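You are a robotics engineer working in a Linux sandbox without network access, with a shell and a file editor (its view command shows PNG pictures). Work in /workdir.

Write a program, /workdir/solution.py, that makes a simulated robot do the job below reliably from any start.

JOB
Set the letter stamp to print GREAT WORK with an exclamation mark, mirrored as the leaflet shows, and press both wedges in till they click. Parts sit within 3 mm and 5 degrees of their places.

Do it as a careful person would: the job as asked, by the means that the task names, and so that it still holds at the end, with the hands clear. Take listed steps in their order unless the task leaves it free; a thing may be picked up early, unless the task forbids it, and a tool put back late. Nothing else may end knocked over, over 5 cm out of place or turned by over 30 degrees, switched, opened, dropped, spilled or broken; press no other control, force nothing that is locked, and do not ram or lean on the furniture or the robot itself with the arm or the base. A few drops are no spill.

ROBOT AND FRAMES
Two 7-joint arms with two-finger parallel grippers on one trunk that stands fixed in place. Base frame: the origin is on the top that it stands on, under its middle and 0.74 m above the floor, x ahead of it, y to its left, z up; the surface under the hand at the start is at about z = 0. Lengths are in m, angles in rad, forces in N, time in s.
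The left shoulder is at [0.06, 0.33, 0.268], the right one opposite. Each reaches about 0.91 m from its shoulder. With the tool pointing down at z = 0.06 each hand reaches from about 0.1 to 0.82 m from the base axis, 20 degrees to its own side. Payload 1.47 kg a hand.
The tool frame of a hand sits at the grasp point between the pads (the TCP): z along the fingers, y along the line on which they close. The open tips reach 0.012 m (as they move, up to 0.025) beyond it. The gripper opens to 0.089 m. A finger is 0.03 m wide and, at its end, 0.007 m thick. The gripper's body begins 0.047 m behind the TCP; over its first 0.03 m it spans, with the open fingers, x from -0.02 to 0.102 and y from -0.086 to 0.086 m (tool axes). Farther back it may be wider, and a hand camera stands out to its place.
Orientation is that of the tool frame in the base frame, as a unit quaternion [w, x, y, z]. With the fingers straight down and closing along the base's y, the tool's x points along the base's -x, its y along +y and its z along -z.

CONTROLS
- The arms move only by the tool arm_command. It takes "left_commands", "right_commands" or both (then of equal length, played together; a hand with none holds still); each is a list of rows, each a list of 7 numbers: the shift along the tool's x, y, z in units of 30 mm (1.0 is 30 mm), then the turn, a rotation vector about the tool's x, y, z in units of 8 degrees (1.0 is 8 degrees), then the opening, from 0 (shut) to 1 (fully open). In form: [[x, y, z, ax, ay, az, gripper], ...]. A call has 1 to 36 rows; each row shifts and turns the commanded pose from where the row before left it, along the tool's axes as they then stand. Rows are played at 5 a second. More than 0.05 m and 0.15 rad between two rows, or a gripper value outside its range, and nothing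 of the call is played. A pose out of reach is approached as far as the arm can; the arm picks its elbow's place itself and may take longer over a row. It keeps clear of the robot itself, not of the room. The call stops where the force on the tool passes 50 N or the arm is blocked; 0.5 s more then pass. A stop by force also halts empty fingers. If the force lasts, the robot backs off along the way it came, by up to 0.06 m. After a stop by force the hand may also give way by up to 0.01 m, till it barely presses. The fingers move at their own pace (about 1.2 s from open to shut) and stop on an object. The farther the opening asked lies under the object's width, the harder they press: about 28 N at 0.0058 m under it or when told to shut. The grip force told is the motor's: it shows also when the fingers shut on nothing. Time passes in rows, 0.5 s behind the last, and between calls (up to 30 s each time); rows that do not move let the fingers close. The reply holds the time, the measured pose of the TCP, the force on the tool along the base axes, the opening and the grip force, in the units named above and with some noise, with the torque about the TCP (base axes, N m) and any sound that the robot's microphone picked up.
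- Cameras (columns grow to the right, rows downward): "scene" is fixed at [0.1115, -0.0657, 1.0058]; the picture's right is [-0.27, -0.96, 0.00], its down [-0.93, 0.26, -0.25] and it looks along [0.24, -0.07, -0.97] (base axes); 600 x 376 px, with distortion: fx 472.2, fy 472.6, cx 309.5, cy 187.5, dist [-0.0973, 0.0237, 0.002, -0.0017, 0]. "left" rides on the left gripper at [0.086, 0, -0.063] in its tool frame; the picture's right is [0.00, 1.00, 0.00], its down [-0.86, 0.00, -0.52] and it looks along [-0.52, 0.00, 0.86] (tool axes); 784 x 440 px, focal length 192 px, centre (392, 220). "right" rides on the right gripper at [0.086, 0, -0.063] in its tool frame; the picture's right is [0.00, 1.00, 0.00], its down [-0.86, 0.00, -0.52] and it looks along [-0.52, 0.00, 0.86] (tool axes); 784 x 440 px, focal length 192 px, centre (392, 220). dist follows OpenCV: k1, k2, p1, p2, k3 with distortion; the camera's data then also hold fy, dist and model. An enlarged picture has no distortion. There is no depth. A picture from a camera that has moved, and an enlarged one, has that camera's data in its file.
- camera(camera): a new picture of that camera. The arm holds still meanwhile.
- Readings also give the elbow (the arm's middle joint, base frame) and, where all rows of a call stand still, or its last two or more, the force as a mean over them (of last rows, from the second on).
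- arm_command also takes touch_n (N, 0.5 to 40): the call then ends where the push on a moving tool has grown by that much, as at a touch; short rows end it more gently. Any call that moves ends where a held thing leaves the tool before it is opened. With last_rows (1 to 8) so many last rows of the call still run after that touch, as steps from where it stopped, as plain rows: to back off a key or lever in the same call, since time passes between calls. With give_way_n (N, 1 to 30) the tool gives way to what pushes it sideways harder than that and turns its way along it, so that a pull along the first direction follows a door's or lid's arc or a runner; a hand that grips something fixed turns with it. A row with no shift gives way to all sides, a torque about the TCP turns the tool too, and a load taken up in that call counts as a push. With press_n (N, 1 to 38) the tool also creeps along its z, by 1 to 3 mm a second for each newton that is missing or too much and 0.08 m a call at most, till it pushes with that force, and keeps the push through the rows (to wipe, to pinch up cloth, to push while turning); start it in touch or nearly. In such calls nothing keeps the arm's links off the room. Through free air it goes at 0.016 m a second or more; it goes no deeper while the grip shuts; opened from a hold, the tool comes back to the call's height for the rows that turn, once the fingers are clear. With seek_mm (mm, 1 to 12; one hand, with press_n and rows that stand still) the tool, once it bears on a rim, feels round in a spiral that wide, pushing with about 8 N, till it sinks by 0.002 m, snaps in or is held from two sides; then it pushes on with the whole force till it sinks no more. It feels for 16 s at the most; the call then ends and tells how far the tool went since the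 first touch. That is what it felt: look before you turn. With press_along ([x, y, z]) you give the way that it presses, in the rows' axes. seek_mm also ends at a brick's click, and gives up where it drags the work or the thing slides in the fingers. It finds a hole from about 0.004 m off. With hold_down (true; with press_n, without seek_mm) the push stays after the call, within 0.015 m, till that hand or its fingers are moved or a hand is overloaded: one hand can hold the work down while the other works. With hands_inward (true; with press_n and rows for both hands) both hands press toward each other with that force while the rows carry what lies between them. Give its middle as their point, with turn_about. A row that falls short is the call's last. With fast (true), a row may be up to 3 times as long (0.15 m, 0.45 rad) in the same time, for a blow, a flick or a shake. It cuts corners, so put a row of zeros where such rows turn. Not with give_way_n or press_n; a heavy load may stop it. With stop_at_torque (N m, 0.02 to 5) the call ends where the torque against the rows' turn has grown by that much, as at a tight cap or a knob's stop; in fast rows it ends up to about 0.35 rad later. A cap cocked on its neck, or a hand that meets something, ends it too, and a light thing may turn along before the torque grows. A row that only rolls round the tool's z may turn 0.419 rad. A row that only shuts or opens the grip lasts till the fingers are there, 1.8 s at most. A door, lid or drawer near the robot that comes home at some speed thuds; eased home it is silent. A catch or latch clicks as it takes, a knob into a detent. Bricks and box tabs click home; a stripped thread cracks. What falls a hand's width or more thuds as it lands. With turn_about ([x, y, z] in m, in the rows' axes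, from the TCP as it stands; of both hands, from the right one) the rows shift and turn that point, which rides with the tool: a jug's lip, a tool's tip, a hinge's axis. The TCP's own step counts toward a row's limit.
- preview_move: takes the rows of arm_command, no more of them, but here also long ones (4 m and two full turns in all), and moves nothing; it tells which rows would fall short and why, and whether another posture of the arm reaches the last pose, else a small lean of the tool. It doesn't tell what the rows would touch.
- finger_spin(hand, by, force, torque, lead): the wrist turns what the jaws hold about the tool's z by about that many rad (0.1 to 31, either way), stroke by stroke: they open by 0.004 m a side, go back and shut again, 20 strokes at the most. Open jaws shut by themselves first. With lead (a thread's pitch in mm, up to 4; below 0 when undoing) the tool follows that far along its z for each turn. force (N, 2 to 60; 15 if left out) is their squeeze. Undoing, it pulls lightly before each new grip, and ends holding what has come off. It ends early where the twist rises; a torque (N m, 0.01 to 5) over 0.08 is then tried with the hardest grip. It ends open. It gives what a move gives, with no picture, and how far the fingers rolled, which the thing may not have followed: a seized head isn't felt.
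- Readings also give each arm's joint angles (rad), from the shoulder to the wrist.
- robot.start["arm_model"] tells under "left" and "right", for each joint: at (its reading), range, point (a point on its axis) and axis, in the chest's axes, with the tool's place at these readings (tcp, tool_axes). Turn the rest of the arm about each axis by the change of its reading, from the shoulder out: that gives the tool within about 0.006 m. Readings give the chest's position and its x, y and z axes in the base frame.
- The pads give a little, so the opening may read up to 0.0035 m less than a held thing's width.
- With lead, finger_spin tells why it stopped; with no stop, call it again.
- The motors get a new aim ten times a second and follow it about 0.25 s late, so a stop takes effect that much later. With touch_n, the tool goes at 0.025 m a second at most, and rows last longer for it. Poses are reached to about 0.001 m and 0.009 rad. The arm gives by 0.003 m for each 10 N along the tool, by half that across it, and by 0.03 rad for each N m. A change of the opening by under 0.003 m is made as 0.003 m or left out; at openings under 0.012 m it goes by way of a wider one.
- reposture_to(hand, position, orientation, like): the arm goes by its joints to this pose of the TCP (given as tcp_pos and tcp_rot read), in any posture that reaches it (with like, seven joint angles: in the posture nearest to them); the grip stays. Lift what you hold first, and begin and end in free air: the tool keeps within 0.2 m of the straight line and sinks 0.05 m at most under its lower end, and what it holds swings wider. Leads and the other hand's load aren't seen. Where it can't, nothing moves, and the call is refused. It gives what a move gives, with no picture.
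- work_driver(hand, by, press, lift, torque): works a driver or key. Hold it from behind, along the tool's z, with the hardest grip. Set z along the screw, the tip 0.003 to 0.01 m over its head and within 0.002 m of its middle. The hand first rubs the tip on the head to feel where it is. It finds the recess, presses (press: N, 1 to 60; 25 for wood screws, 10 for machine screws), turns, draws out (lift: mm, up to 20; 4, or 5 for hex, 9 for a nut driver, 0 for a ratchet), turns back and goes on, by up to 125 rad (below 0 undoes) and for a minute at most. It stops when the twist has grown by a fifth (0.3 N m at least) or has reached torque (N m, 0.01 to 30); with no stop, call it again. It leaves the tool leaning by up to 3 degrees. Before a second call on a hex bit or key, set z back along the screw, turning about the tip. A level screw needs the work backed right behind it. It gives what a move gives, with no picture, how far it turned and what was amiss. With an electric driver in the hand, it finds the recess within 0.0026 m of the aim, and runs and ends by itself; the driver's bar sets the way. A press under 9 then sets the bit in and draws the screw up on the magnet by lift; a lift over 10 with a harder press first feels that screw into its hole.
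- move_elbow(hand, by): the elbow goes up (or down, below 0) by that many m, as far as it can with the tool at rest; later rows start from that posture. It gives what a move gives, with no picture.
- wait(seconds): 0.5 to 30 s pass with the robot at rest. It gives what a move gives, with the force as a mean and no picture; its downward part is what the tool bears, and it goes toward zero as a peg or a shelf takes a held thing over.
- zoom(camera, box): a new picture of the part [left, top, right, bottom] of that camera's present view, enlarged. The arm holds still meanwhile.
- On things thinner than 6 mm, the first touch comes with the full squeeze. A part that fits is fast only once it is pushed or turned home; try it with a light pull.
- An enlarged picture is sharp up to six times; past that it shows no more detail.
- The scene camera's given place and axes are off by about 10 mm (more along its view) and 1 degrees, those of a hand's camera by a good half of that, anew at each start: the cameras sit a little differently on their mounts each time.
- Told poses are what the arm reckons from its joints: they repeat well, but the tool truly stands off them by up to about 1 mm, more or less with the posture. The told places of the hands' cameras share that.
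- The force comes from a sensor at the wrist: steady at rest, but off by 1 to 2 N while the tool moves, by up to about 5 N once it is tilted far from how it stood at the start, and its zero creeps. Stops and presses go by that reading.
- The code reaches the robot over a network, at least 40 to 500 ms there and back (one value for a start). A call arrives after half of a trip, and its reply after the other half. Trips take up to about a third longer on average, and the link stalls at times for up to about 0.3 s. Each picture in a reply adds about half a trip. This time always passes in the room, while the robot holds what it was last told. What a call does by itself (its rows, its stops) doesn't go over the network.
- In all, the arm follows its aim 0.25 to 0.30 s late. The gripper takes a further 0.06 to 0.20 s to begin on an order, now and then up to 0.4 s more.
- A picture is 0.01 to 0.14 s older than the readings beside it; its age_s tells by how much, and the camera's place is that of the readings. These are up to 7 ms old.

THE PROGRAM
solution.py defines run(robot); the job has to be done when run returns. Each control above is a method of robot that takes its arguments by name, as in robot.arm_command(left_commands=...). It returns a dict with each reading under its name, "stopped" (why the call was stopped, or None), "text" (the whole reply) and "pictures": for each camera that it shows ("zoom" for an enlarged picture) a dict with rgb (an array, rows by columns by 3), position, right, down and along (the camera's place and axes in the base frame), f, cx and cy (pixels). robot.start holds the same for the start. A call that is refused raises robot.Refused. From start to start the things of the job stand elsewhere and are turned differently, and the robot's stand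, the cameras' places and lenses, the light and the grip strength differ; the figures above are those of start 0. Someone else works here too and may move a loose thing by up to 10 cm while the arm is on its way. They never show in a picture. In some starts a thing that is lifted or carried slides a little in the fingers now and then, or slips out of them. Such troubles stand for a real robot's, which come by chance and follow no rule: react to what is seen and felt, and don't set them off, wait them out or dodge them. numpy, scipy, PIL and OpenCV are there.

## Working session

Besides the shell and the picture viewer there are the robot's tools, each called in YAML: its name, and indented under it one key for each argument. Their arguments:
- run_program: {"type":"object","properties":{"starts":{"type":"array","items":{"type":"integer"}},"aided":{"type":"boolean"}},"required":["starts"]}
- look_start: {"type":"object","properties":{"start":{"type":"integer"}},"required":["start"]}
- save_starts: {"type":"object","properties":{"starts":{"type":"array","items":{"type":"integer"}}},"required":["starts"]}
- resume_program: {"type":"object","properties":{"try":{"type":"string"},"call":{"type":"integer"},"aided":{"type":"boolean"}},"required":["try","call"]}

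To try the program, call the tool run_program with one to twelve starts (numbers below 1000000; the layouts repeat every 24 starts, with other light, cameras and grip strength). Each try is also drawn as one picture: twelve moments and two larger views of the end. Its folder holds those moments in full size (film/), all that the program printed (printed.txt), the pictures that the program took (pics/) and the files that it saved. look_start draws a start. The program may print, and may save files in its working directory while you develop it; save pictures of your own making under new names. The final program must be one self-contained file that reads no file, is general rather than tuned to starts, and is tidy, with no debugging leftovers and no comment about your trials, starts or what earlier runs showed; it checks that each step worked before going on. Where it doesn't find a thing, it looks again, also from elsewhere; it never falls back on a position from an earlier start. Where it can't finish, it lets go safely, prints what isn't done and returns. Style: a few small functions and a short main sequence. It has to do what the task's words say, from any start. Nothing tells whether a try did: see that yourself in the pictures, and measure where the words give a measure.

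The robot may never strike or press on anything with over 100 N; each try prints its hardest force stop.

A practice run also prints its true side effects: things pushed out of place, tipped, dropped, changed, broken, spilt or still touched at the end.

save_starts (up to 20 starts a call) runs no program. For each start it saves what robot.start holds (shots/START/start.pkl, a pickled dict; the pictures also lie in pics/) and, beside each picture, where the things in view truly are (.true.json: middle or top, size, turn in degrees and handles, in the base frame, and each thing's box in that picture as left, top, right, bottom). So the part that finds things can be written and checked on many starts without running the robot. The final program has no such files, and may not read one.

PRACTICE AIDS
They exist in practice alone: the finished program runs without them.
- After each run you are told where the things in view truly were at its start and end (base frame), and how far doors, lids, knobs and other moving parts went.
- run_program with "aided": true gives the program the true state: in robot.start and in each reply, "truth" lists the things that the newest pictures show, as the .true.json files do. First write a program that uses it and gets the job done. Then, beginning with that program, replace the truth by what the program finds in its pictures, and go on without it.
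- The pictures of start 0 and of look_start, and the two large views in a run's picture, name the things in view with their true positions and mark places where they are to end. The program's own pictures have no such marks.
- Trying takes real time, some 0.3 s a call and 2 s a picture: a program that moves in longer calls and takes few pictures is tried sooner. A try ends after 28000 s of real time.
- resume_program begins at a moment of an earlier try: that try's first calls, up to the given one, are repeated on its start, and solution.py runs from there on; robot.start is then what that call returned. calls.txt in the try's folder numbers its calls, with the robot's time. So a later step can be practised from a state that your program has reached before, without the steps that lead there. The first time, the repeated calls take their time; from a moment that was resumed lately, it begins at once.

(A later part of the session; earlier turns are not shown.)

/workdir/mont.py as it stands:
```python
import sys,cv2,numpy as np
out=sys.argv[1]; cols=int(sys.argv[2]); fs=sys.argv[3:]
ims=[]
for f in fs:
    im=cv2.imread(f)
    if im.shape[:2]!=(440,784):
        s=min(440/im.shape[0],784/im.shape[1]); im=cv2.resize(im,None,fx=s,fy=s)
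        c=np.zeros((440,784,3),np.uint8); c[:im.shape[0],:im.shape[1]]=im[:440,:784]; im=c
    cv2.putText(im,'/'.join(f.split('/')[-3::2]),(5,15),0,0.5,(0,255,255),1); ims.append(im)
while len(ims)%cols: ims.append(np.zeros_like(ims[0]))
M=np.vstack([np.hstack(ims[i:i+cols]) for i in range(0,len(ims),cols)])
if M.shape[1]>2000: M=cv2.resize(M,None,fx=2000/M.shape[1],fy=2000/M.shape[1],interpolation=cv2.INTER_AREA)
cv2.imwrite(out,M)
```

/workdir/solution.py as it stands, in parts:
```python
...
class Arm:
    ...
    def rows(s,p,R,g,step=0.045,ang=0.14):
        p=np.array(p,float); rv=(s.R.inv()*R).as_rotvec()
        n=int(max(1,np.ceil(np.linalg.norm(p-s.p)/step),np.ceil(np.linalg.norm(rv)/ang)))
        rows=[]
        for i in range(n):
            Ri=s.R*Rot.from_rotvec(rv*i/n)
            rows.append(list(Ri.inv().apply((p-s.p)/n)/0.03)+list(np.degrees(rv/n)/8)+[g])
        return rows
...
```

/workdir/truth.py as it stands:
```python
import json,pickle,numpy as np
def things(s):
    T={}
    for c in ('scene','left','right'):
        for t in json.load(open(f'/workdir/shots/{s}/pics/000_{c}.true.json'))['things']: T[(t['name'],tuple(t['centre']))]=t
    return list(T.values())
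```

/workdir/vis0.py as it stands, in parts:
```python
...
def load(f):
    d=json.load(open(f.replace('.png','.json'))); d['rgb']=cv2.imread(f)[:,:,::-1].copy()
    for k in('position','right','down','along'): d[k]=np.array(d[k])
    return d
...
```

```bash
cd /workdir; python3 - <<'E'
from truth import *
import pickle
np.set_printoptions(precision=3,suppress=True,linewidth=200)
F={}
for s in range(12):
    T=things(s); f=[t for t in T if t['name']=='letter frame']
    if f: F[s]=f[0]['centre']
st=pickle.load(open('shots/0/start.pkl','rb'))
m=st['arm_model']['right']
for k in list(m)[4:]: print(k,m[k])
O={}
for s in F:
    T=things(s); f=F[s]
    for t in T:
        if not any(w in t['name'] for w in('block','wedge','line bar','letter frame')): O.setdefault(t['name'],[]).append((s,np.round(np.array(t['centre'])-[f[0],f[1],0],3).tolist(),t['size']))
for k in O: print(k,O[k][:2])
for s in range(12):
    st=pickle.load(open(f'shots/{s}/start.pkl','rb')); print(s,st['chest position'],np.array(st['chest axes'])[0],st['left_tcp_pos'],st['right_tcp_pos'],st['arm_model']['right']['point'][0],st['right_joint angles'][0],st['left_joint angles'][0])
for s in (5,11): print([(t['name'],t['centre']) for t in things(s)])
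E
python3 mont.py v/m1.png 2 shots/5/pics/000_{scene,left,right}.png shots/11/pics/000_{scene,left,right}.png
```

```text
slides [False, False, False, False, False, False, False]
tcp [0.3032, -0.4593, 0.0209]
tool_axes [[-1.0, -0.0003, 0.0019], [-0.0003, 1.0, 0.0001], [-0.0019, 0.0001, -1.0]]
letter stamp leaflet [(0, [0.279, -0.035, 0.133], [0.42, 0.193, 0.265]), (1, [0.276, 0.005, 0.133], [0.42, 0.193, 0.265])]
wooden grip [(0, [0.11, 0.415, 0.048], [0.03, 0.03, 0.096]), (1, [0.11, 0.415, 0.048], [0.03, 0.03, 0.096])]
0 [-0.0, 0.0, 0.2681] [1. 0. 0.] [0.4626, -0.0099, 0.3132] [0.3034, -0.4594, 0.2888] [0.06, -0.33, 0.0] -0.974 0.49
1 [-0.0, 0.0001, 0.2679] [1. 0. 0.] [0.4622, -0.0192, 0.3291] [0.396, -0.5043, 0.2962] [0.06, -0.33, 0.0] -0.993 0.534
2 [0.0001, -0.0001, 0.2681] [1. 0. 0.] [0.3898, 0.0347, 0.3362] [0.375, -0.2705, 0.301] [0.06, -0.33, 0.0] 1.243 0.557
3 [0.0, 0.0, 0.2683] [1. 0. 0.] [0.4627, -0.007, 0.3232] [0.3915, -0.4193, 0.3402] [0.06, -0.33, 0.0] -0.958 0.494
4 [0.0, -0.0, 0.2681] [1. 0. 0.] [0.3847, -0.0693, 0.3086] [0.4244, -0.4805, 0.2879] [0.06, -0.33, 0.0] -1.161 0.801
5 [-0.0001, 0.0001, 0.268] [1. 0. 0.] [0.3886, -0.0472, 0.2889] [0.3527, -0.5263, 0.3506] [0.06, -0.33, 0.0] -1.009 0.761
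6 [-0.0001, -0.0002, 0.268] [1. 0. 0.] [0.4622, -0.0233, 0.2541] [0.3921, -0.4767, 0.3509] [0.06, -0.33, 0.0] -1.126 0.607
7 [-0.0001, -0.0001, 0.268] [1. 0. 0.] [0.4623, -0.0163, 0.3315] [0.3601, -0.5304, 0.3166] [0.06, -0.33, 0.0] -0.984 0.536
8 [-0.0001, 0.0001, 0.2681] [1. 0. 0.] [0.3893, -0.0426, 0.331] [0.4491, -0.4692, 0.2474] [0.06, -0.33, 0.0] -1.196 0.784
9 [-0.0002, -0.0, 0.268] [1. 0. 0.] [0.4615, -0.0375, 0.2431] [0.3551, -0.5407, 0.35] [0.06, -0.33, 0.0] -0.86 0.632
10 [0.0, 0.0001, 0.2681] [1. 0. 0.] [0.4615, 0.0337, 0.3393] [0.4238, -0.4175, 0.3009] [0.06, -0.33, 0.0] -1.112 0.475
11 [-0.0, -0.0001, 0.2682] [1. 0. 0.] [0.4622, -0.0172, 0.2426] [0.0687, -0.7302, 0.325] [0.06, -0.33, 0.0] -1.517 0.531
[('line bar', [0.339, -0.008, 0.007]), ('letter g block', [0.451, -0.476, 0.014]), ('letter r block', [0.569, -0.087, 0.014]), ('letter a block', [0.138, -0.113, 0.014]), ('letter t block', [0.142, -0.199, 0.014]), ('letter w block', [0.363, -0.562, 0.014]), ('letter o block', [0.468, -0.207, 0.014]), ('letter r block', [0.533, -0.621, 0.014]), ('letter k block', [0.259, -0.424, 0.014]), ('exclamation mark block', [0.374, -0.168, 0.014]), ('locking wedge', [0.233, -0.199, 0.007]), ('locking wedge', [0.457, -0.333, 0.007]), ('wooden grip', [0.445, 0.105, 0.048]), ('yellow ink roller', [0.37, 0.105, 0.01]), ('red ink roller', [0.29, 0.105, 0.01]), ('green ink roller', [0.4, 0.17, 0.01])]
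[('line bar', [0.451, -0.213, 0.007]), ('letter g block', [0.202, -0.448, 0.014]), ('letter r block', [0.427, -0.438, 0.014]), ('letter e block', [0.17, -0.193, 0.014]), ('letter a block', [0.312, -0.079, 0.014]), ('letter t block', [0.249, -0.144, 0.014]), ('letter w block', [0.334, -0.558, 0.014]), ('letter o block', [0.36, -0.071, 0.014]), ('letter r block', [0.261, -0.442, 0.014]), ('letter k block', [0.244, -0.197, 0.014]), ('exclamation mark block', [0.295, -0.486, 0.014]), ('locking wedge', [0.423, -0.039, 0.007]), ('locking wedge', [0.318, -0.441, 0.007]), ('letter stamp leaflet', [0.599, -0.162, 0.133]), ('wooden grip', [0.445, 0.155, 0.048]), ('yellow ink roller', [0.37, 0.155, 0.01])]
```

View /workdir/v/m1.png

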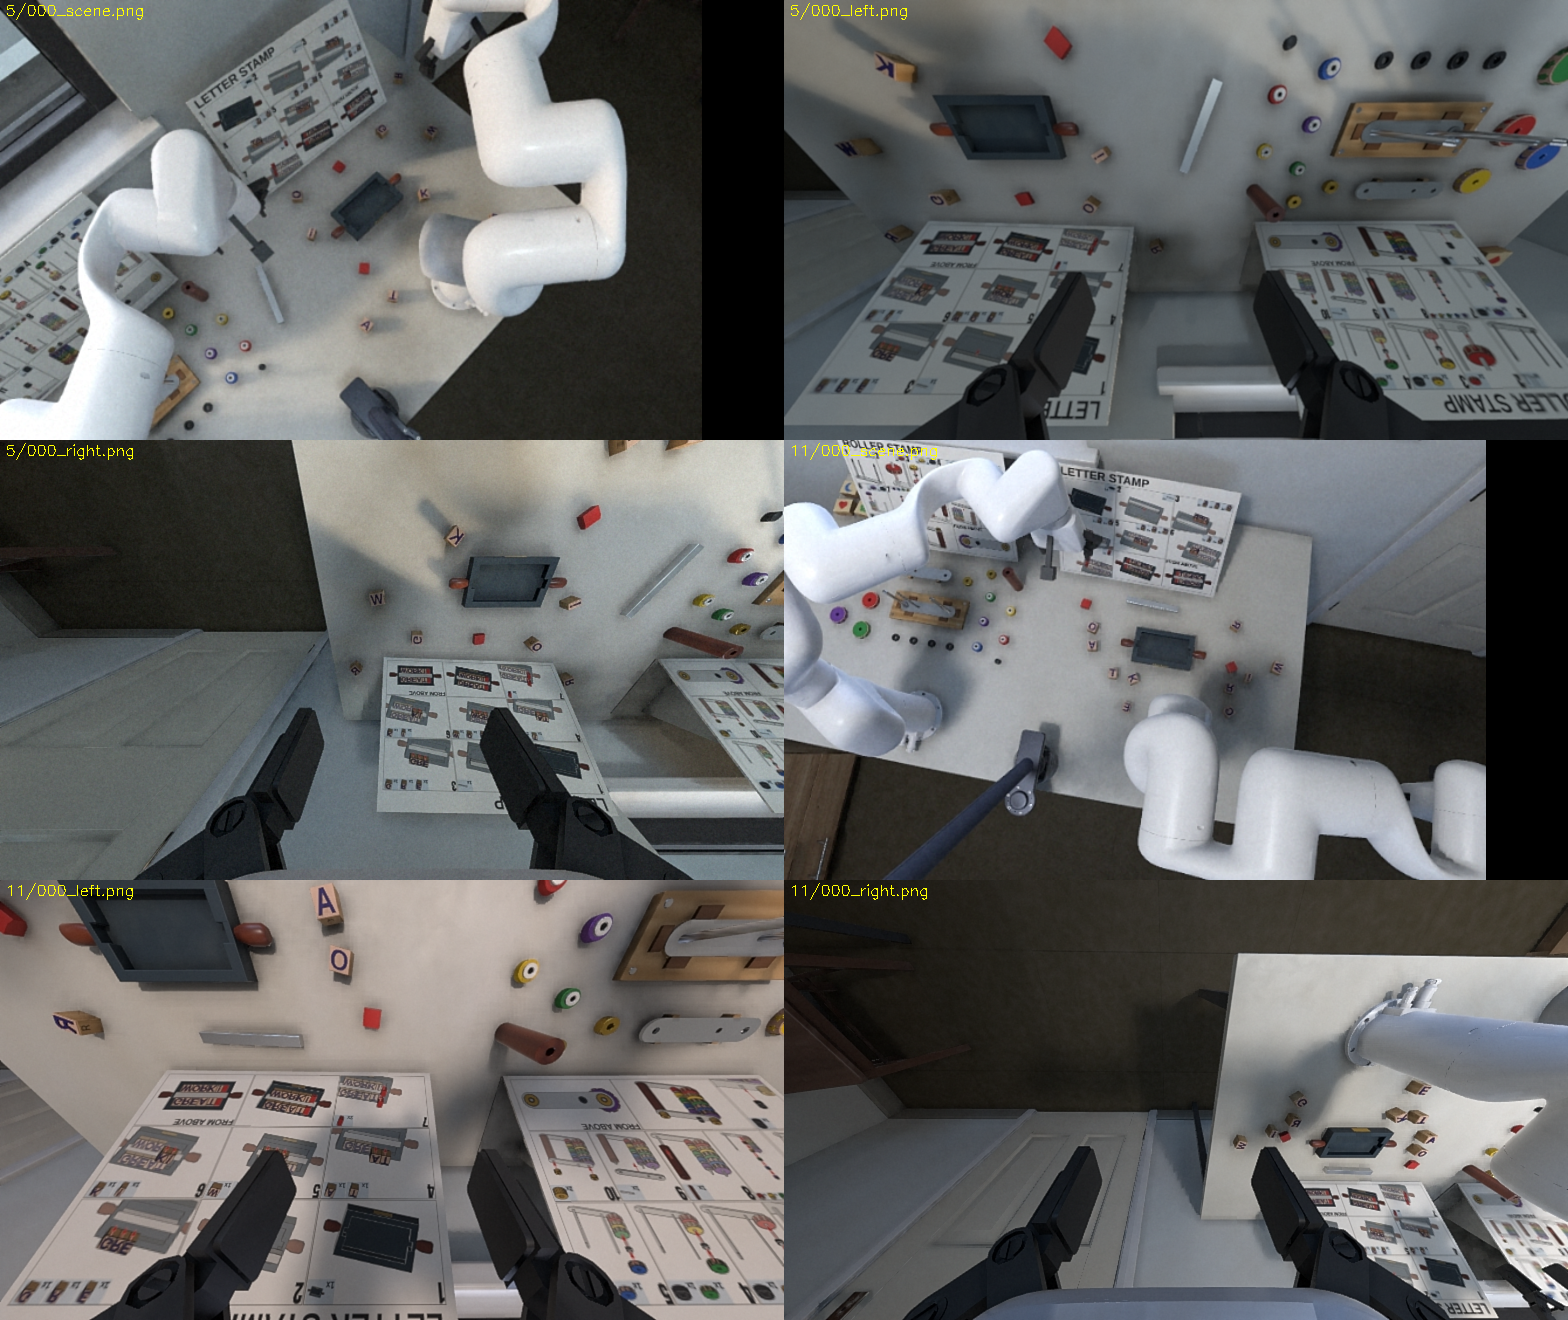

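```bash
cd /workdir; cat runs/006_start0/pics/032_zoom.json; echo; cat t2.py | head -60; python3 - <<'E'
import pickle
st=pickle.load(open('/workdir/shots/0/start.pkl','rb'))
print({k:(v if k not in('pictures','arm_model','text') else '..') for k,v in st.items()})
print({k:v for k,v in st['pictures']['right'].items() if k!='rgb'})
E
```

```text
{"position": [0.4711, -0.2011, 0.1909], "right": [-0.6428, 0.766, 0.003], "down": [0.7618, 0.6389, 0.107], "along": [0.0801, 0.0711, -0.9943], "f": 1144.3, "cx": 406.9, "cy": 303.2, "age_s": 0.117}
from vis0 import *
from truth import things
np.set_printoptions(precision=3,suppress=True,linewidth=200)
fs=sorted(glob.glob('runs/006_start0/pics/*zoom.png'))
he=np.array([-5.573,0.632,-5.091,-5.025,2.872,0.947,0])/1000
T={}
for t in things(0): T.setdefault(t['name'],t)
names=['letter %s block'%c for c in 'greatwok']+['exclamation mark block']
ims=[]
for i,n in enumerate(names):
    p=load(fs[9+2*i]); t=T[n]
    im=rectify(p,he,t['centre'],0.028,(0.017,0.017),0.00005,t['yaw']); ims.append(im[:,:,::-1])
cv2.imwrite('v/a.png',cv2.resize(np.vstack([np.hstack(ims[i:i+3]) for i in(0,3,6)]),None,fx=.8,fy=.8,interpolation=cv2.INTER_AREA))
{'stopped': None, 'text': '..', 't': 0.0, 'left_tcp_pos': [0.4626, -0.0099, 0.3132], 'left_tcp_rot': [0.0, 0.0, 1.0, 0.0], 'left_contact_force': [0.0, 0.0, 0.0], 'left_moment': [0.0, 0.0, 0.0], 'left_width': 0.0888, 'left_finger_force': 0.1, 'left_joint angles': [0.49, 0.169, 0.236, 1.593, -0.04, 1.382, -2.412], 'left_elbow': [0.1421, 0.2719, 0.5479], 'right_tcp_pos': [0.3034, -0.4594, 0.2888], 'right_tcp_rot': [-0.001, 0.0, 1.0, 0.0], 'right_contact_force': [0.0, 0.0, 0.0], 'right_moment': [0.0, 0.0, 0.0], 'right_width': 0.0888, 'right_finger_force': 0.1, 'right_joint angles': [-0.974, -0.766, 0.349, 2.463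, 0.241, 1.421, 2.388], 'right_elbow': [-0.0189, -0.181, 0.513], 'chest position': [-0.0, 0.0, 0.2681], 'chest axes': [[1.0, 0.0004, 0.0], [-0.0004, 1.0, 0.0], [0.0, 0.0, 1.0]], 'pictures': '..', 'arm_model': '..'}
{'position': array([ 0.2176, -0.4589,  0.3514]), 'right': array([-3.e-04,  1.e+00, -1.e-03]), 'down': array([0.8567, 0.0009, 0.5158]), 'along': array([ 5.158e-01, -7.000e-04, -8.567e-01]), 'f': 192.4, 'cx': 392.0, 'cy': 220.0, 'age_s': 0.102}
```

```bash
mkdir -p /workdir/src && cd /workdir && cat > src/a_geometry.py <<'E'
"""Set the letter stamp to GREAT WORK! and lock both lines with their wedges.

The right hand does the job with its own camera; the left one is parked.  Lengths are in mm and
angles in degrees.  A pose is a 4x4 matrix in the base frame.  A stop is a pose of the tool written
as (x, y, z, yaw, pitch): yaw is the heading of the camera's side, a positive pitch lowers that side.
"""
from itertools import product

import cv2
import numpy as np
from scipy.spatial.transform import Rotation


class Trouble(Exception):
    """A step did not work."""


# ---------------------------------------------------------------------------------------- geometry

def pose(x=0, y=0, z=0, yaw=0, pitch=0, roll=0):
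    """The pose with this place and these angles; arrays give an array of poses."""
    values = np.stack(np.broadcast_arrays(x, y, z, yaw, pitch, roll), -1).astype(float)
    flat = values.reshape(-1, 6)
    out = np.tile(np.eye(4), (len(flat), 1, 1))
    out[:, :3, :3] = Rotation.from_euler('ZYX', flat[:, 3:], degrees=True).as_matrix()
    out[:, :3, 3] = flat[:, :3]
    return out.reshape(values.shape[:-1] + (4, 4))


def compose(rotation, place):
    out = np.eye(4)
    out[:3, :3], out[:3, 3] = rotation.as_matrix(), place
    return out


def apply(matrix, points):
    return np.asarray(points, float) @ np.swapaxes(matrix[..., :3, :3], -1, -2) + matrix[..., None, :3, 3]


def place_of(matrix):
    return matrix[..., :3, 3]


def yaw_of(matrix):
    return np.degrees(np.arctan2(matrix[1, 0], matrix[0, 0]))


def wrap(angle, period=360):
    return (angle + period / 2) % period - period / 2


def tool_pose(stops):
    return pose(*np.moveaxis(np.asarray(stops, float), -1, 0), roll=180)


def stop_of(tool, near_yaw=0):
    """The stop of a tool pose, with its yaw written as near to near_yaw as can be."""
    yaw = near_yaw + wrap(yaw_of(tool) - near_yaw)
    return np.array([*place_of(tool), yaw, -np.degrees(np.arcsin(np.clip(tool[2, 0], -1, 1)))])


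def raised(stop, by):
    return stop + np.array([0, 0, by, 0, 0])


def steps_along(stops, shift, turn):
    """Fill in between the stops (of one route or of many) so that no step is longer than given."""
    stops = np.asarray(stops, float)
    legs = [stops[..., :1, :]]
    for k in range(stops.shape[-2] - 1):
        start, way = stops[..., k:k + 1, :], np.diff(stops[..., k:k + 2, :], axis=-2)
        count = int(np.ceil(max(np.linalg.norm(way[..., :3], axis=-1).max() / shift,
                                np.linalg.norm(way[..., 3:], axis=-1).max() / turn, 1e-9)))
        legs.append(start + way * np.arange(1, count + 1)[:, None] / count)
    return np.concatenate(legs, -2)


def clearance(centres, radii, boxes):
    """How far the balls (..., n, 3) stay from the boxes, each given as (pose, half size, padding)."""
    least = np.full(centres.shape[:-2], np.inf)
    for where, half, padding in boxes:
        outside = np.maximum(np.abs((centres - place_of(where)) @ where[:3, :3]) - half, 0)
        gaps = np.sqrt(np.einsum('...i,...i', outside, outside)) - radii - padding
        least = np.minimum(least, gaps.min(-1))
    return least

E
cat > src/c_arm.py <<'E'

# ----------------------------------------------------------------------------------------- the arm

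TIPS = 24.7                       # how far the nearly shut fingertips reach beyond the TCP
FINGER = 30                       # a finger's width
FULL_OPENING = 88.8
FAST, CARRY, SLOW, CREEP = 220, 110, 25, 6        # mm/s


def hand_balls(opening):
    """Balls (x, y, z, radius) that fill the fingers, their links, the gripper and its camera."""
    balls = [(x, side * (opening / 2 + 3.5), z, 4)
             for side in (-1, 1) for x in (-11, -4, 4, 11) for z in (20.7, 12, 2, -9)]
    for side in (-1, 1):
        balls += [(0, side * (opening / 2 + 13), -26, 17), (0, side * (opening / 2 + 21), -48, 21),
                  (18, side * 28, -90, 24), (-18, side * 28, -90, 24)]
    balls += [(0, 0, -125, 52), (0, 0, -175, 48), (0, 0, -225, 48), (50, 0, -90, 20), (84, 0, -68, 23)]
    return np.array(balls, float)


class Chain:
    """An arm's kinematics, worked out for many postures at once."""

    def __init__(self, start, hand):
        model, chest = start['arm_model'][hand], np.array(start['chest position'])
        self.zero = np.array(model['at'])
        self.low, self.high = np.array(model['range']).T
        self.points = 1000 * (model['point'] + chest)
        self.axes = model['axis'] / np.linalg.norm(model['axis'], axis=1, keepdims=True)
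        self.tool = compose(Rotation.from_matrix(np.transpose(model['tool_axes'])), 1000 * (model['tcp'] + chest))
        self.cross = np.cross(np.eye(3), self.axes[:, None])

    def forward(self, joints):
        """The tool's poses, and the points and directions of the joints' axes."""
        link, points, axes = np.tile(np.eye(4), (len(joints), 1, 1)), [], []
        for point, axis, cross, angle in zip(self.points, self.axes, self.cross, (joints - self.zero).T):
            points.append(link[:, :3, :3] @ point + place_of(link))
            axes.append(link[:, :3, :3] @ axis)
            angle = angle[:, None, None]
            link[:, :3, :3] = link[:, :3, :3] @ (np.eye(3) + np.sin(angle) * cross + (1 - np.cos(angle)) * cross @ cross)
            link[:, :3, 3] = points[-1] - link[:, :3, :3] @ point
        return link @ self.tool, np.stack(points, 1), np.stack(axes, 1)

    def solve(self, joints, goals, rounds):
        """Change the joints as little as takes the tool to its goals; also tells where that worked."""
        for _ in range(rounds):
            tools, points, axes = self.forward(joints)
            turns = Rotation.from_matrix(goals[..., :3, :3] @ tools[:, :3, :3].transpose(0, 2, 1)).as_rotvec()
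            error = np.concatenate([(place_of(goals) - place_of(tools)) / 1000, 0.3 * turns], 1)
            slopes = np.concatenate([np.cross(axes, place_of(tools)[:, None] - points) / 1000, 0.3 * axes], 2)
            normal = slopes.transpose(0, 2, 1) @ slopes + 1e-4 * np.eye(6)
            step = (slopes @ np.linalg.solve(normal, error[..., None]))[..., 0]
            step /= np.maximum(1, np.abs(step).max(1, keepdims=True) / 0.4)
            joints = np.clip(joints + step, self.low + 0.06, self.high - 0.06)
        return joints, np.linalg.norm(error, axis=1) < 1e-3

    def postures(self, stop):
        """Postures at this stop: with the wrist the usual way round or flipped, and the elbow leaning."""
        side = np.sign(self.axes[0, 2])
        reach = stop[:2] - self.points[0, :2]
        bearing = side * np.arctan2(reach[1], reach[0])
        seeds = np.array([[bearing + lean, -0.4, -lean, 2.3, twist, bend, spin]
                          for lean, twist, bend in [(0, 0, 1.2), (0.45, 2.8, -1.2), (-0.45, 2.8, -1.2),
                                                    (0.45, -2.8, -1.2), (-0.45, -2.8, -1.2)]
                          for spin in (-2, 2)])
        joints, _ = self.solve(seeds, tool_pose(stop) @ pose(yaw=self.spin_to(seeds, stop)), 25)
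        return joints
E
python3 - <<'E'
import pickle,numpy as np
src=open('/workdir/src/a_geometry.py').read()+open('/workdir/src/c_arm.py').read()
exec(src)
np.set_printoptions(precision=2,suppress=True,linewidth=200)
st=pickle.load(open('/workdir/shots/0/start.pkl','rb'))
C=Chain(st,'right')
print(C.forward(np.array([st['right_joint angles']]))[0][0], C.cross[0]@[1,0,0])
print(Chain(st,'left').axes[0])
for H in ([300,-150,280],[300,-150,240],[330,-310,60],[335,-110,60],[180,-330,60],[560,-330,60],[600,-330,60]):
  b=np.arctan2(H[1]+330,H[0]-60)
  print(H)
  seeds=np.array([[b+l,-0.4,-l,2.3,t,be,0] for l,t,be in [(0,0,1.2),(.45,2.8,-1.2),(-.45,2.8,-1.2),(.45,-2.8,-1.2),(-.45,-2.8,-1.2)]])
  T=C.forward(seeds)[0]
  goals=np.array([tool_pose([*H,yaw_of(t),0]) for t in T])
  q,ok=C.solve(seeds,goals,30)
  for a,o,t in zip(q,ok,T): print('  ',a,o,round(wrap(yaw_of(t)-np.degrees(b))),C.forward(a[None])[1][0,3])
E
```

```text
[[  -1.      0.     -0.    302.94]
 [   0.      1.      0.   -459.42]
 [   0.      0.     -1.    288.8 ]
 [   0.      0.      0.      1.  ]] [0. 1. 0.]
[ 0.  0. -1.]
[300, -150, 280]
   [ 0.64 -0.62  0.    2.44 -0.    1.32  0.  ] True 0 [ -41.49 -406.11  537.37]
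   [ 1.39 -0.12 -0.68  1.99  2.99 -1.24 -0.06] False -171 [  93.64 -329.22  563.85]
   [ 0.49 -0.09  0.14  1.98  2.99 -1.25 -0.1 ] False -175 [  79.93 -310.91  564.47]
   [ 0.79 -0.09 -0.14  1.98 -2.99 -1.25  0.1 ] False 175 [  83.9  -316.2   564.47]
   [-0.1  -0.12  0.68  1.99 -2.99 -1.24  0.06] False 171 [  70.18 -297.94  563.85]
[300, -150, 240]
   [ 0.64 -0.6   0.    2.55 -0.    1.2   0.  ] True 0 [ -38.48 -403.86  539.11]
   [ 1.37 -0.09 -0.68  2.08  2.99 -1.13 -0.08] False -171 [  95.57 -321.34  563.5 ]
   [ 0.43 -0.06  0.21  2.07  2.99 -1.14 -0.1 ] False -175 [  85.02 -306.78  563.79]
   [ 0.86 -0.06 -0.21  2.07 -2.99 -1.14  0.1 ] False 175 [  89.29 -312.47  563.79]
   [-0.08 -0.09  0.68  2.08 -2.99 -1.13  0.08] False 171 [  78.29 -298.29  563.5 ]
[330, -310, 60]
   [ 0.07 -0.33  0.    2.94 -0.    0.53  0.  ] True 0 [  13.94 -333.4   562.15]
   [-0.07  0.15  0.15  2.41  2.99 -0.58 -0.11] False -171 [ 154.19 -328.07  550.45]
   [-0.39  0.16  0.52  2.42  2.99 -0.59  0.08] True -175 [ 155.08 -341.3   549.94]
   [ 0.54  0.16 -0.52  2.42 -2.99 -0.59 -0.08] True 175 [ 152.37 -304.83  549.94]
   [ 0.21  0.15 -0.15  2.41 -2.99 -0.58  0.11] False 171 [ 153.45 -318.03  550.45]
[335, -110, 60]
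   [ 0.67 -0.05  0.    2.67 -0.    0.53  0.  ] True 0 [  88.63 -307.08  563.49]
   [ 0.47  0.37  0.25  2.1   2.99 -0.69 -0.01] False -171 [ 189.84 -248.7   523.31]
   [ 0.21  0.41  0.59  2.12  2.8  -0.71  0.26] True -175 [ 207.21 -269.1   519.53]
   [ 1.14  0.41 -0.59  2.12 -2.8  -0.71 -0.26] True 175 [ 151.71 -199.73  519.53]
   [ 0.87  0.37 -0.25  2.1  -2.99 -0.69  0.01] False 171 [ 167.83 -221.19  523.31]
[180, -330, 60]
   [ 0.   -1.96  0.    3.1   0.    1.8   0.  ] False 0 [-230.71 -330.06  204.18]
   [ 0.5  -0.37 -0.36  2.95  2.9  -0.55  0.22] True -171 [  17.4  -374.35  559.33]
   [ 0.29 -0.34 -0.2   2.94  2.99 -0.54  0.12] False -175 [  15.64 -354.17  561.44]
   [-0.29 -0.34  0.2   2.94 -2.99 -0.54 -0.12] False 175 [  15.63 -305.86  561.44]
   [-0.5  -0.37  0.36  2.95 -2.9  -0.55 -0.22] True 171 [  17.38 -285.65  559.33]
[560, -330, 60]
   [ 0.    0.35  0.    2.12 -0.    0.68  0.  ] True 0 [ 209.42 -329.98  525.53]
   [-0.1   0.81  0.17  1.36  2.99 -0.99 -0.05] True -171 [ 308.06 -344.76  431.96]
   [-0.35  0.89  0.64  1.39  2.58 -1.05  0.3 ] True -175 [ 309.27 -388.09  420.05]
   [ 0.35  0.89 -0.64  1.39 -2.58 -1.05 -0.3 ] True 175 [ 309.27 -271.86  420.04]
   [ 0.09  0.81 -0.17  1.36 -2.99 -0.99  0.05] True 171 [ 308.06 -315.24  431.96]
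[600, -330, 60]
   [ 0.    0.46  0.    1.95 -0.    0.74  0.  ] True 0 [ 236.29 -329.98  507.94]
   [-0.07  0.99  0.16  1.03  2.99 -1.13 -0.07] True -171 [ 333.57 -340.55  384.91]
   [-0.28  1.06  0.66  1.07  2.53 -1.19  0.25] True -175 [ 334.24 -375.08  374.68]
   [ 0.28  1.06 -0.66  1.07 -2.53 -1.19 -0.25] True 175 [ 334.23 -284.87  374.68]
   [ 0.07  0.99 -0.16  1.03 -2.99 -1.13  0.07] True 171 [ 333.58 -319.45  384.91]
```

```bash
cd /workdir && python3 - <<'E'
s=open('src/a_geometry.py').read()
a=s.index('def stop_of'); b=s.index('def raised')
s=s[:a]+'''def bearing(place):
    return np.degrees(np.arctan2(place[1] - SHOULDER[1], place[0] - SHOULDER[0]))


def stop_of(tool):
    """The stop of a tool pose; the yaw is written so that the wrist never turns through its end stop."""
    ahead = bearing(place_of(tool))
    return np.array([*place_of(tool), ahead + wrap(yaw_of(tool) - ahead), -np.degrees(np.arcsin(tool[2, 0]))])


def swung(stop, place):
    """The stop taken to another place, with the wrist left as it is."""
    return np.array([*place, stop[3] + bearing(place) - bearing(stop), stop[4]])


'''+s[b:]
s=s.replace('''class Trouble''','''SHOULDER = np.array([60, -330, 268])


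class Trouble''').replace("import Rotation\n\n\nSHOULDER","import Rotation\n\nSHOULDER")
open('src/a_geometry.py','w').write(s)
s=open('src/c_arm.py').read()
s=s[:s.index('class Chain')]+'''class Chain:
    """The right arm's kinematics, worked out for many postures at once."""

    def __init__(self, start):
        model, chest = start['arm_model']['right'], np.array(start['chest position'])
        self.zero = np.array(model['at'])
        self.low, self.high = np.array(model['range']).T
        self.points = 1000 * (model['point'] + chest)
        self.axes = model['axis'] / np.linalg.norm(model['axis'], axis=1, keepdims=True)
        self.cross = np.cross(np.eye(3), self.axes[:, None])
        self.tool = compose(Rotation.from_matrix(np.transpose(model['tool_axes'])), 1000 * (model['tcp'] + chest))

    def forward(self, joints):
        """The tool's poses, and the points and directions of the joints' axes."""
        link, points, axes = np.tile(np.eye(4), (len(joints), 1, 1)), [], []
        for point, axis, cross, angle in zip(self.points, self.axes, self.cross, (joints - self.zero).T):
            points.append(link[:, :3, :3] @ point + place_of(link))
            axes.append(link[:, :3, :3] @ axis)
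            sin, cos = np.sin(angle)[:, None, None], np.cos(angle)[:, None, None]
            link[:, :3, :3] = link[:, :3, :3] @ (np.eye(3) + sin * cross + (1 - cos) * cross @ cross)
            link[:, :3, 3] = points[-1] - link[:, :3, :3] @ point
        return link @ self.tool, np.stack(points, 1), np.stack(axes, 1)

    def solve(self, joints, goals, rounds):
        """Change the joints as little as takes the tool to its goals; also tells where that worked."""
        for _ in range(rounds):
            tools, points, axes = self.forward(joints)
            turns = Rotation.from_matrix(goals[:, :3, :3] @ tools[:, :3, :3].transpose(0, 2, 1)).as_rotvec()
            error = np.concatenate([place_of(goals - tools) / 1000, 0.3 * turns], 1)
            slopes = np.concatenate([np.cross(axes, place_of(tools)[:, None] - points) / 1000, 0.3 * axes], 2)
            normal = slopes.transpose(0, 2, 1) @ slopes + 1e-4 * np.eye(6)
            step = (slopes @ np.linalg.solve(normal, error[..., None]))[..., 0]
            joints = joints + step / np.maximum(1, np.abs(step).max(1, keepdims=True) / 0.4)
        within = ((joints > self.low + 0.05) & (joints < self.high - 0.05)).all(1)
        return joints, within & (np.linalg.norm(error, axis=1) < 2e-3)

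    def postures(self, stops):
        """The plain elbow-up posture at each of these stops."""
        seeds = [[np.radians(bearing(s)), -0.4, 0, 2.3, 0, 1.2, np.radians(bearing(s) - s[3])] for s in stops]
        return self.solve(np.array(seeds), tool_pose(stops), 12)[0]

    def follow(self, joints, tools):
        """Which paths (routes, steps, 4, 4) the arm can follow, and where its forearm passes."""
        able, forearms = np.ones(len(joints), bool), []
        for goals in tools.swapaxes(0, 1):
            joints, reached = self.solve(joints, goals, 3)
            able &= reached
            _, points, axes = self.forward(joints)
            forearms.append(points[:, 4:5] - axes[:, 4:5] * np.array([0, 100, 200, 300])[:, None])
        return able, np.concatenate(forearms, 1)


def read_tool(reply, hand='right'):
    w, x, y, z = reply[hand + '_tcp_rot']
    return compose(Rotation.from_quat([x, y, z, w]), 1000 * np.array(reply[hand + '_tcp_pos']))


def rows_through(tools, opening):
    steps = np.linalg.inv(tools[:-1]) @ tools[1:]
    turns = Rotation.from_matrix(steps[:, :3, :3]).as_rotvec(degrees=True)
    return np.c_[place_of(steps) / 30, turns / 8, np.full(len(steps), opening / FULL_OPENING)].tolist()


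def reposture(robot, hand, stop, like):
    x, y, z, w = Rotation.from_matrix(tool_pose(stop)[:3, :3]).as_quat()
    return robot.reposture_to(hand=hand, position=[v / 1000 for v in stop[:3]], orientation=[w, x, y, z],
                              like=list(like))


def park_left_arm(robot):
    """Straight up, then back to beside its own shoulder."""
    tool = read_tool(robot.start, 'left')
    lift = np.linspace(0, max(450 - tool[2, 3], 1), 12)
    robot.arm_command(left_commands=rows_through(pose(z=lift) @ tool, FULL_OPENING))
    reposture(robot, 'left', (240, 520, 450, 0, 0), (-0.8, -0.5, 0, 1.9, 0, 1.7, -0.8))


class Arm:
    """The right arm.  It keeps the commanded stop (aim) beside the last readings."""

    def __init__(self, robot):
        self.robot, self.chain, self.opening = robot, Chain(robot.start), FULL_OPENING
        self.note(robot.start)
        self.aim = stop_of(self.tool)

    def note(self, reply):
        self.reply, self.tool, self.width = reply, read_tool(reply), 1000 * reply['right_width']
        self.joints = np.array(reply['right_joint angles'])

    def jump(self, stop):
        """Go by the joints to a stop high above the table."""
        self.note(reposture(self.robot, 'right', stop, self.chain.postures([stop])[0]))
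        self.aim = np.array(stop, float)

    def play(self, rows, **options):
        for first in range(0, len(rows), 36):
            self.note(self.robot.arm_command(right_commands=rows[first:first + 36], **options))
            if self.reply['stopped']:
                self.aim = stop_of(self.tool)
                return False
        return True

    def move(self, *stops, speed=FAST, **options):
        """Go through the stops in straight lines; False if something stopped the arm."""
        path = steps_along([self.aim, *stops], speed / 5, 8)
        self.aim = path[-1]
        return len(path) == 1 or self.play(rows_through(tool_pose(path), self.opening), **options)

    def grip(self, opening):
        self.opening = opening
        return self.play([[0] * 6 + [opening / FULL_OPENING]] * 2)

'''
open('src/c_arm.py','w').write(s)
E
cat > build.sh <<'E'
#!/bin/bash
# usage: build.sh file...   (concatenates into solution.py)
cd /workdir; cat "$@" > solution.py; python3 -c "import ast;ast.parse(open('solution.py').read())" && wc -l solution.py
E
chmod +x build.sh
cat > src/x_collect.py <<'E'

import pickle, time
CAM = compose(Rotation.from_matrix(np.array([[0,1,0],[-0.8567,0,-0.5158],[-0.5158,0,0.8567]]).T),[86,0,-63])
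def looking(target,yaw,pitch,dist):
    T=tool_pose([0,0,0,yaw,pitch]); C=T@CAM
    T[:3,3]=np.array(target)-dist*C[:3,2]-C[:3,3]
    return stop_of(T)
def zoom(robot,arm,P,k,tag,log):
    v=apply(np.linalg.inv(arm.tool@CAM),[P])[0]; u=np.array([392,220])+192.4*v[:2]/v[2]; h=np.array([392,220])/k
    u=np.clip(u,h,[784,440]-h)
    p=robot.zoom(camera='right',box=[*(u-h),*(u+h)])
    log.append((tag,p['pictures']['zoom'],arm.reply,p.get('truth')))
    return p
def run(robot):
    log=[]; t0=time.time()
    park_left_arm(robot); arm=Arm(robot)
    arm.move(raised(arm.aim,max(360-arm.aim[2],0)))
    truth={}
    def learn(p):
        for t in p.get('truth') or []: truth[(t['name'],tuple(t['centre']))]=t
    learn(robot.start)
    for i,(tg,yaw,pitch) in enumerate([((330,-400,0),-90,22),((340,-180,0),0,28),((320,-20,0),90,22),((230,-190,0),170,20)]):
        arm.jump(looking(tg,yaw,pitch,400)); print(np.round(arm.aim),arm.joints,arm.reply['t'],arm.reply['stopped'])
        p=robot.camera(camera='right'); log.append((f'wide{i}',p['pictures']['right'],arm.reply,p.get('truth'))); learn(p)
        p=robot.zoom(camera='right',box=[157,16,627,280]); log.append((f'mid{i}',p['pictures']['zoom'],arm.reply,p.get('truth'))); learn(p)
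        c=place_of(arm.tool@CAM); n=0
        for t in list(truth.values()):
            P=1000*np.array(t['centre']); v=apply(np.linalg.inv(arm.tool@CAM),[P])[0]
            if ('block' in t['name'] or 'wedge' in t['name'] or t['name']=='line bar') and np.hypot(*(P-c)[:2])<(420 if 'block' not in t['name'] else 300) and v[1]/v[2]<0.2 and (t.get('n',0)<1 or 'block' not in t['name']):
                t['n']=1; truth[(t['name'],tuple(t['centre']))]=t
                if (t['name'],tuple(t['centre'])) in done and 'block' in t['name']: continue
                done.add((t['name'],tuple(t['centre'])))
                zoom(robot,arm,P,4 if t['name']=='line bar' else 6,f"part{i}:{t['name']}:{P}",log)
    F=[1000*np.array(t['centre']) for t in truth.values() if t['name']=='letter frame'][0]
    arm.jump(stop_of(tool_pose([300,-150,280,-90,0])))
    for yaw,pitch,dist in((-90,0,190),(0,20,200),(90,0,190),(160,-15,220)):
        arm.move(looking(F,yaw,pitch,dist)); print(np.round(arm.aim),np.round(place_of(arm.tool)),arm.joints,arm.reply['t'],arm.reply['stopped'])
        zoom(robot,arm,F,2,f'cal{yaw}',log)
    arm.move(raised(arm.aim,150))
    pickle.dump((log,list(truth.values())),open('log.pkl','wb'))
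    print('real',time.time()-t0)
done=set()
E
./build.sh src/a_geometry.py src/c_arm.py src/x_collect.py
```

```text
271 solution.py
```

run_program:
  starts: [5,11]
  aided: true

```text
start 5: the program ran to its end; ended at 54 s after 38 calls; force stops 0; side effects: none; picture: runs/009_start5/film.png
truly, at the start (base frame, m): line bar middle [0.339, -0.008, 0.007], turned -19.0 degrees; letter g block middle [0.451, -0.476, 0.014], turned 1.0 degrees; letter r block middle [0.569, -0.087, 0.014], turned -152.0 degrees; letter a block middle [0.138, -0.113, 0.014], turned -173.0 degrees; letter t block middle [0.142, -0.199, 0.014], turned 34.0 degrees; letter w block middle [0.363, -0.562, 0.014], turned 100.0 degrees; letter o block middle [0.468, -0.207, 0.014], turned 139.0 degrees; letter r block middle [0.533, -0.621, 0.014], turned 127.0 degrees; letter k block middle [0.259, -0.424, 0.014], turned 55.0 degrees; exclamation mark block middle [0.374, -0.168, 0.014], turned 28.0 degrees; locking wedge middle [0.233, -0.199, 0.007], turned 40.0 degrees; locking wedge middle [0.457, -0.333, 0.007], turned 99.0 degrees; wooden grip middle [0.445, 0.105, 0.048], turned -90.0 degrees; yellow ink roller middle [0.37, 0.105, 0.01], turned -90.0 degrees; red ink roller middle [0.29, 0.105, 0.01], turned -90.0 degrees; green ink roller middle [0.4, 0.17, 0.01], turned -90.0 degrees
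truly, at the end (base frame, m): line bar middle [0.339, -0.008, 0.007], turned -19.0 degrees; letter g block middle [0.451, -0.476, 0.014], turned 1.0 degrees; letter r block middle [0.571, -0.03, 0.014], turned 177.0 degrees; letter e block middle [0.101, -0.499, 0.014], turned -57.0 degrees; letter a block middle [0.138, -0.113, 0.014], turned -173.0 degrees; letter t block middle [0.142, -0.199, 0.014], turned 34.0 degrees; letter w block middle [0.363, -0.562, 0.014], turned 100.0 degrees; letter o block middle [0.468, -0.207, 0.014], turned 139.0 degrees; letter r block middle [0.533, -0.621, 0.014], turned 127.0 degrees; letter k block middle [0.259, -0.424, 0.014], turned 55.0 degrees; exclamation mark block middle [0.374, -0.168, 0.014], turned 28.0 degrees; locking wedge middle [0.233, -0.199, 0.007], turned 40.0 degrees; locking wedge middle [0.457, -0.333, 0.007], turned 99.0 degrees; letter frame middle [0.335, -0.31, 0.012], turned -90.0 degrees; letter stamp leaflet middle [0.653, -0.26, 0.133], turned -90.0 degrees; green picture wheel middle [0.255, 0.505, 0.006], turned -90.0 degrees
[ 330. -616.  214.  -90.   22.] [-0.918  0.01  -0.024  2.051  0.222  1.401  0.553] 10.5 None
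[ 578. -180.  190.    0.   28.] [ 0.258  0.684 -0.038  1.148  0.126  1.756  0.225] 16.8 None
[320. 196. 214.  90.  22.] [ 1.164  0.824  0.028  0.852 -0.168  1.82  -0.393] 23.8 None
[  24. -154.  222.  170.   20.] [ 1.827 -0.944  0.237  2.765 -0.106  1.497 -0.998] 29.1 None
[ 335. -322.  112.  -90.    0.] [ 334. -323.  112.] [ 0.33  -0.529 -0.337  2.868 -0.236  0.794  1.773] 39.4 None
[ 388. -310.  108.    0.   20.] [ 388. -310.  109.] [ 0.794 -0.019 -0.742  2.396  0.003  1.105  0.051] 43.5 None
[ 335. -298.  112.   90.    0.] [ 334. -298.  112.] [ 0.867 -0.677 -0.819  2.836 -0.616  0.909 -0.99 ] 47.5 None
[ 341. -312.  140.  160.  -15.] [ 340. -312.  140.] [ 1.246 -0.846 -1.161  2.566 -0.613  1.312 -2.197] 50.9 None
real 152.65026950836182

start 11: the program ran to its end; ended at 34 s after 34 calls; force stops 0; side effects: none; picture: runs/009_start11/film.png
truly, at the start (base frame, m): line bar middle [0.451, -0.213, 0.007], turned -93.0 degrees; letter g block middle [0.202, -0.448, 0.014], turned -138.0 degrees; letter r block middle [0.427, -0.438, 0.014], turned 154.0 degrees; letter e block middle [0.17, -0.193, 0.014], turned -97.0 degrees; letter a block middle [0.312, -0.079, 0.014], turned 99.0 degrees; letter t block middle [0.249, -0.144, 0.014], turned -86.0 degrees; letter w block middle [0.334, -0.558, 0.014], turned 165.0 degrees; letter o block middle [0.36, -0.071, 0.014], turned 76.0 degrees; letter r block middle [0.261, -0.442, 0.014], turned 82.0 degrees; letter k block middle [0.244, -0.197, 0.014], turned 34.0 degrees; exclamation mark block middle [0.295, -0.486, 0.014], turned -101.0 degrees; locking wedge middle [0.423, -0.039, 0.007], turned -99.0 degrees; locking wedge middle [0.318, -0.441, 0.007], turned 123.0 degrees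; letter stamp leaflet middle [0.599, -0.162, 0.133], turned -91.0 degrees; wooden grip middle [0.445, 0.155, 0.048], turned -90.0 degrees; yellow ink roller middle [0.37, 0.155, 0.01], turned -90.0 degrees
truly, at the end (base frame, m): line bar middle [0.451, -0.213, 0.007], turned -93.0 degrees; letter g block middle [0.202, -0.448, 0.014], turned -138.0 degrees; letter r block middle [0.427, -0.438, 0.014], turned 154.0 degrees; letter e block middle [0.17, -0.193, 0.014], turned -97.0 degrees; letter a block middle [0.312, -0.079, 0.014], turned 99.0 degrees; letter t block middle [0.249, -0.144, 0.014], turned -86.0 degrees; letter w block middle [0.334, -0.558, 0.014], turned 165.0 degrees; letter o block middle [0.36, -0.071, 0.014], turned 76.0 degrees; letter r block middle [0.261, -0.442, 0.014], turned 82.0 degrees; letter k block middle [0.244, -0.197, 0.014], turned 34.0 degrees; exclamation mark block middle [0.295, -0.486, 0.014], turned -101.0 degrees; locking wedge middle [0.423, -0.039, 0.007], turned -99.0 degrees; locking wedge middle [0.318, -0.441, 0.007], turned 123.0 degrees; letter frame middle [0.335, -0.26, 0.012], turned -90.0 degrees; letter stamp leaflet middle [0.567, -0.092, 0.133], turned -71.0 degrees; green picture wheel middle [0.255, 0.555, 0.006], turned -90.0 degrees
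[ 330. -616.  214.  -90.   22.] [-0.862  0.007 -0.086  2.054  0.227  1.401  0.548] 8.6 None
[ 578. -180.  190.    0.   28.] [ 0.244  0.724 -0.021  1.098  0.12   1.799  0.223] 11.4 None
[320. 196. 214.  90.  22.] [ 1.164  0.822  0.035  0.857 -0.171  1.819 -0.398] 13.7 None
[  24. -154.  222.  170.   20.] [ 1.82  -0.949  0.239  2.766 -0.103  1.494 -1.002] 16.9 None
[ 335. -272.  112.  -90.    0.] [ 334. -272.  111.] [ 0.412 -0.487 -0.225  2.854 -0.147  0.773  1.887] 23.3 None
[ 388. -260.  108.    0.   20.] [ 388. -260.  108.] [ 0.791  0.009 -0.618  2.374  0.072  1.108  0.124] 26.4 None
[ 335. -248.  112.   90.    0.] [ 335. -248.  112.] [ 0.929 -0.559 -0.688  2.813 -0.473  0.838 -0.922] 29.5 None
[ 341. -262.  140.  160.  -15.] [ 341. -262.  141.] [ 1.304 -0.686 -1.1    2.573 -0.463  1.194 -2.183] 32.1 None
real 102.02617335319519
```

```bash
cd /workdir; ls runs; ls runs/*_start5
```

```text
002_start0
003_start0
004_start0
005_start0
006_start0
007_start0
008_start0
009_start11
009_start5
calls.txt
film
film.png
log.pkl
pics
printed.txt
solution.py
```

View /workdir/runs/009_start11/film.png

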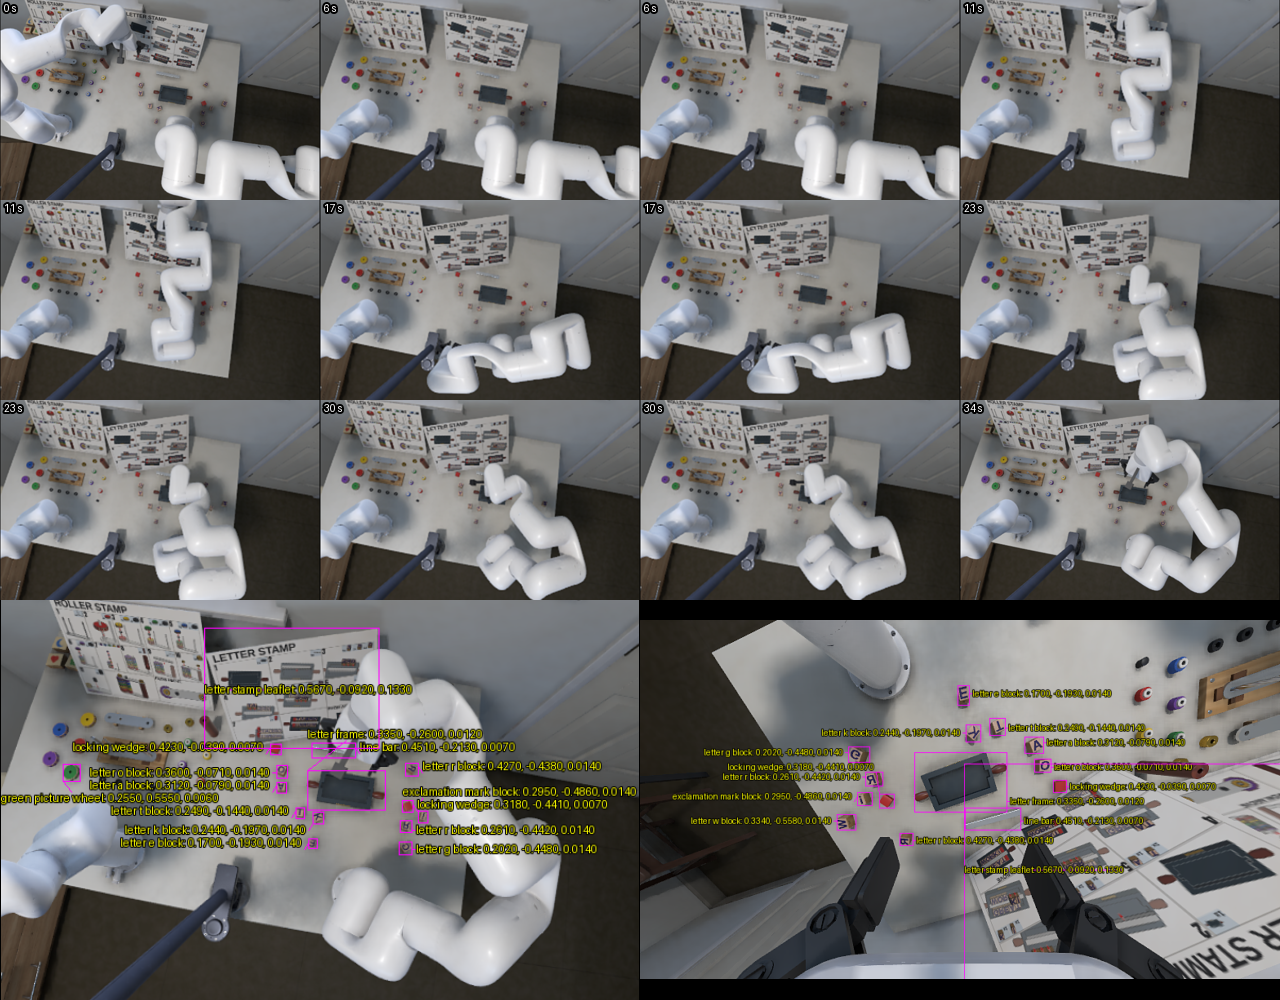

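```bash
cd /workdir; cat runs/009_start11/calls.txt | cut -c1-150 | head -20; python3 - <<'E'
import pickle
for s in (11,5):
    log,T=pickle.load(open(f'runs/009_start{s}/log.pkl','rb'))
    last={}
    for tag,pic,rep,tr in log:
        for t in tr or []:
            if 'leaflet' in t['name'] or (s==5 and t['name']=='letter r block' and t['centre'][1]>-0.3):
                k=(t['name'],tuple(t['centre']),t['yaw'])
                if k not in last: last[k]=1; print(s,tag,rep['t'],k,rep['right_contact_force'])
E
```

```text
1 2.8 s arm_command
2 5.5 s reposture_to
3 6.5 s arm_command
4 8.6 s reposture_to
5 8.7 s camera
6 8.8 s zoom
7 8.9 s zoom
8 9.0 s zoom
9 9.2 s zoom
10 9.3 s zoom
11 9.4 s zoom
12 11.4 s reposture_to
13 11.4 s camera
14 11.6 s zoom
15 11.7 s zoom
16 11.8 s zoom
17 13.7 s reposture_to
18 13.7 s camera
19 13.8 s zoom
20 14.0 s zoom
11 wide1 11.4 ('letter stamp leaflet', (0.603, -0.158, 0.133), -91.0) [0.0, 0.7, -0.6]
11 cal-90 23.3 ('letter stamp leaflet', (0.567, -0.092, 0.133), -71.0) [-0.2, 0.1, 0.0]
5 wide0 10.5 ('letter r block', (0.569, -0.087, 0.014), -152.0) [-0.2, -0.2, -0.4]
5 wide0 10.5 ('letter stamp leaflet', (0.612, -0.346, 0.133), -92.0) [-0.2, -0.2, -0.4]
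5 wide1 16.8 ('letter r block', (0.571, -0.03, 0.014), 177.0) [-6.7, -2.6, 5.5]
5 wide1 16.8 ('letter stamp leaflet', (0.675, -0.262, 0.144), -90.0) [-6.7, -2.6, 5.5]
5 cal-90 39.4 ('letter stamp leaflet', (0.653, -0.26, 0.133), -90.0) [0.0, -0.2, 0.0]
```

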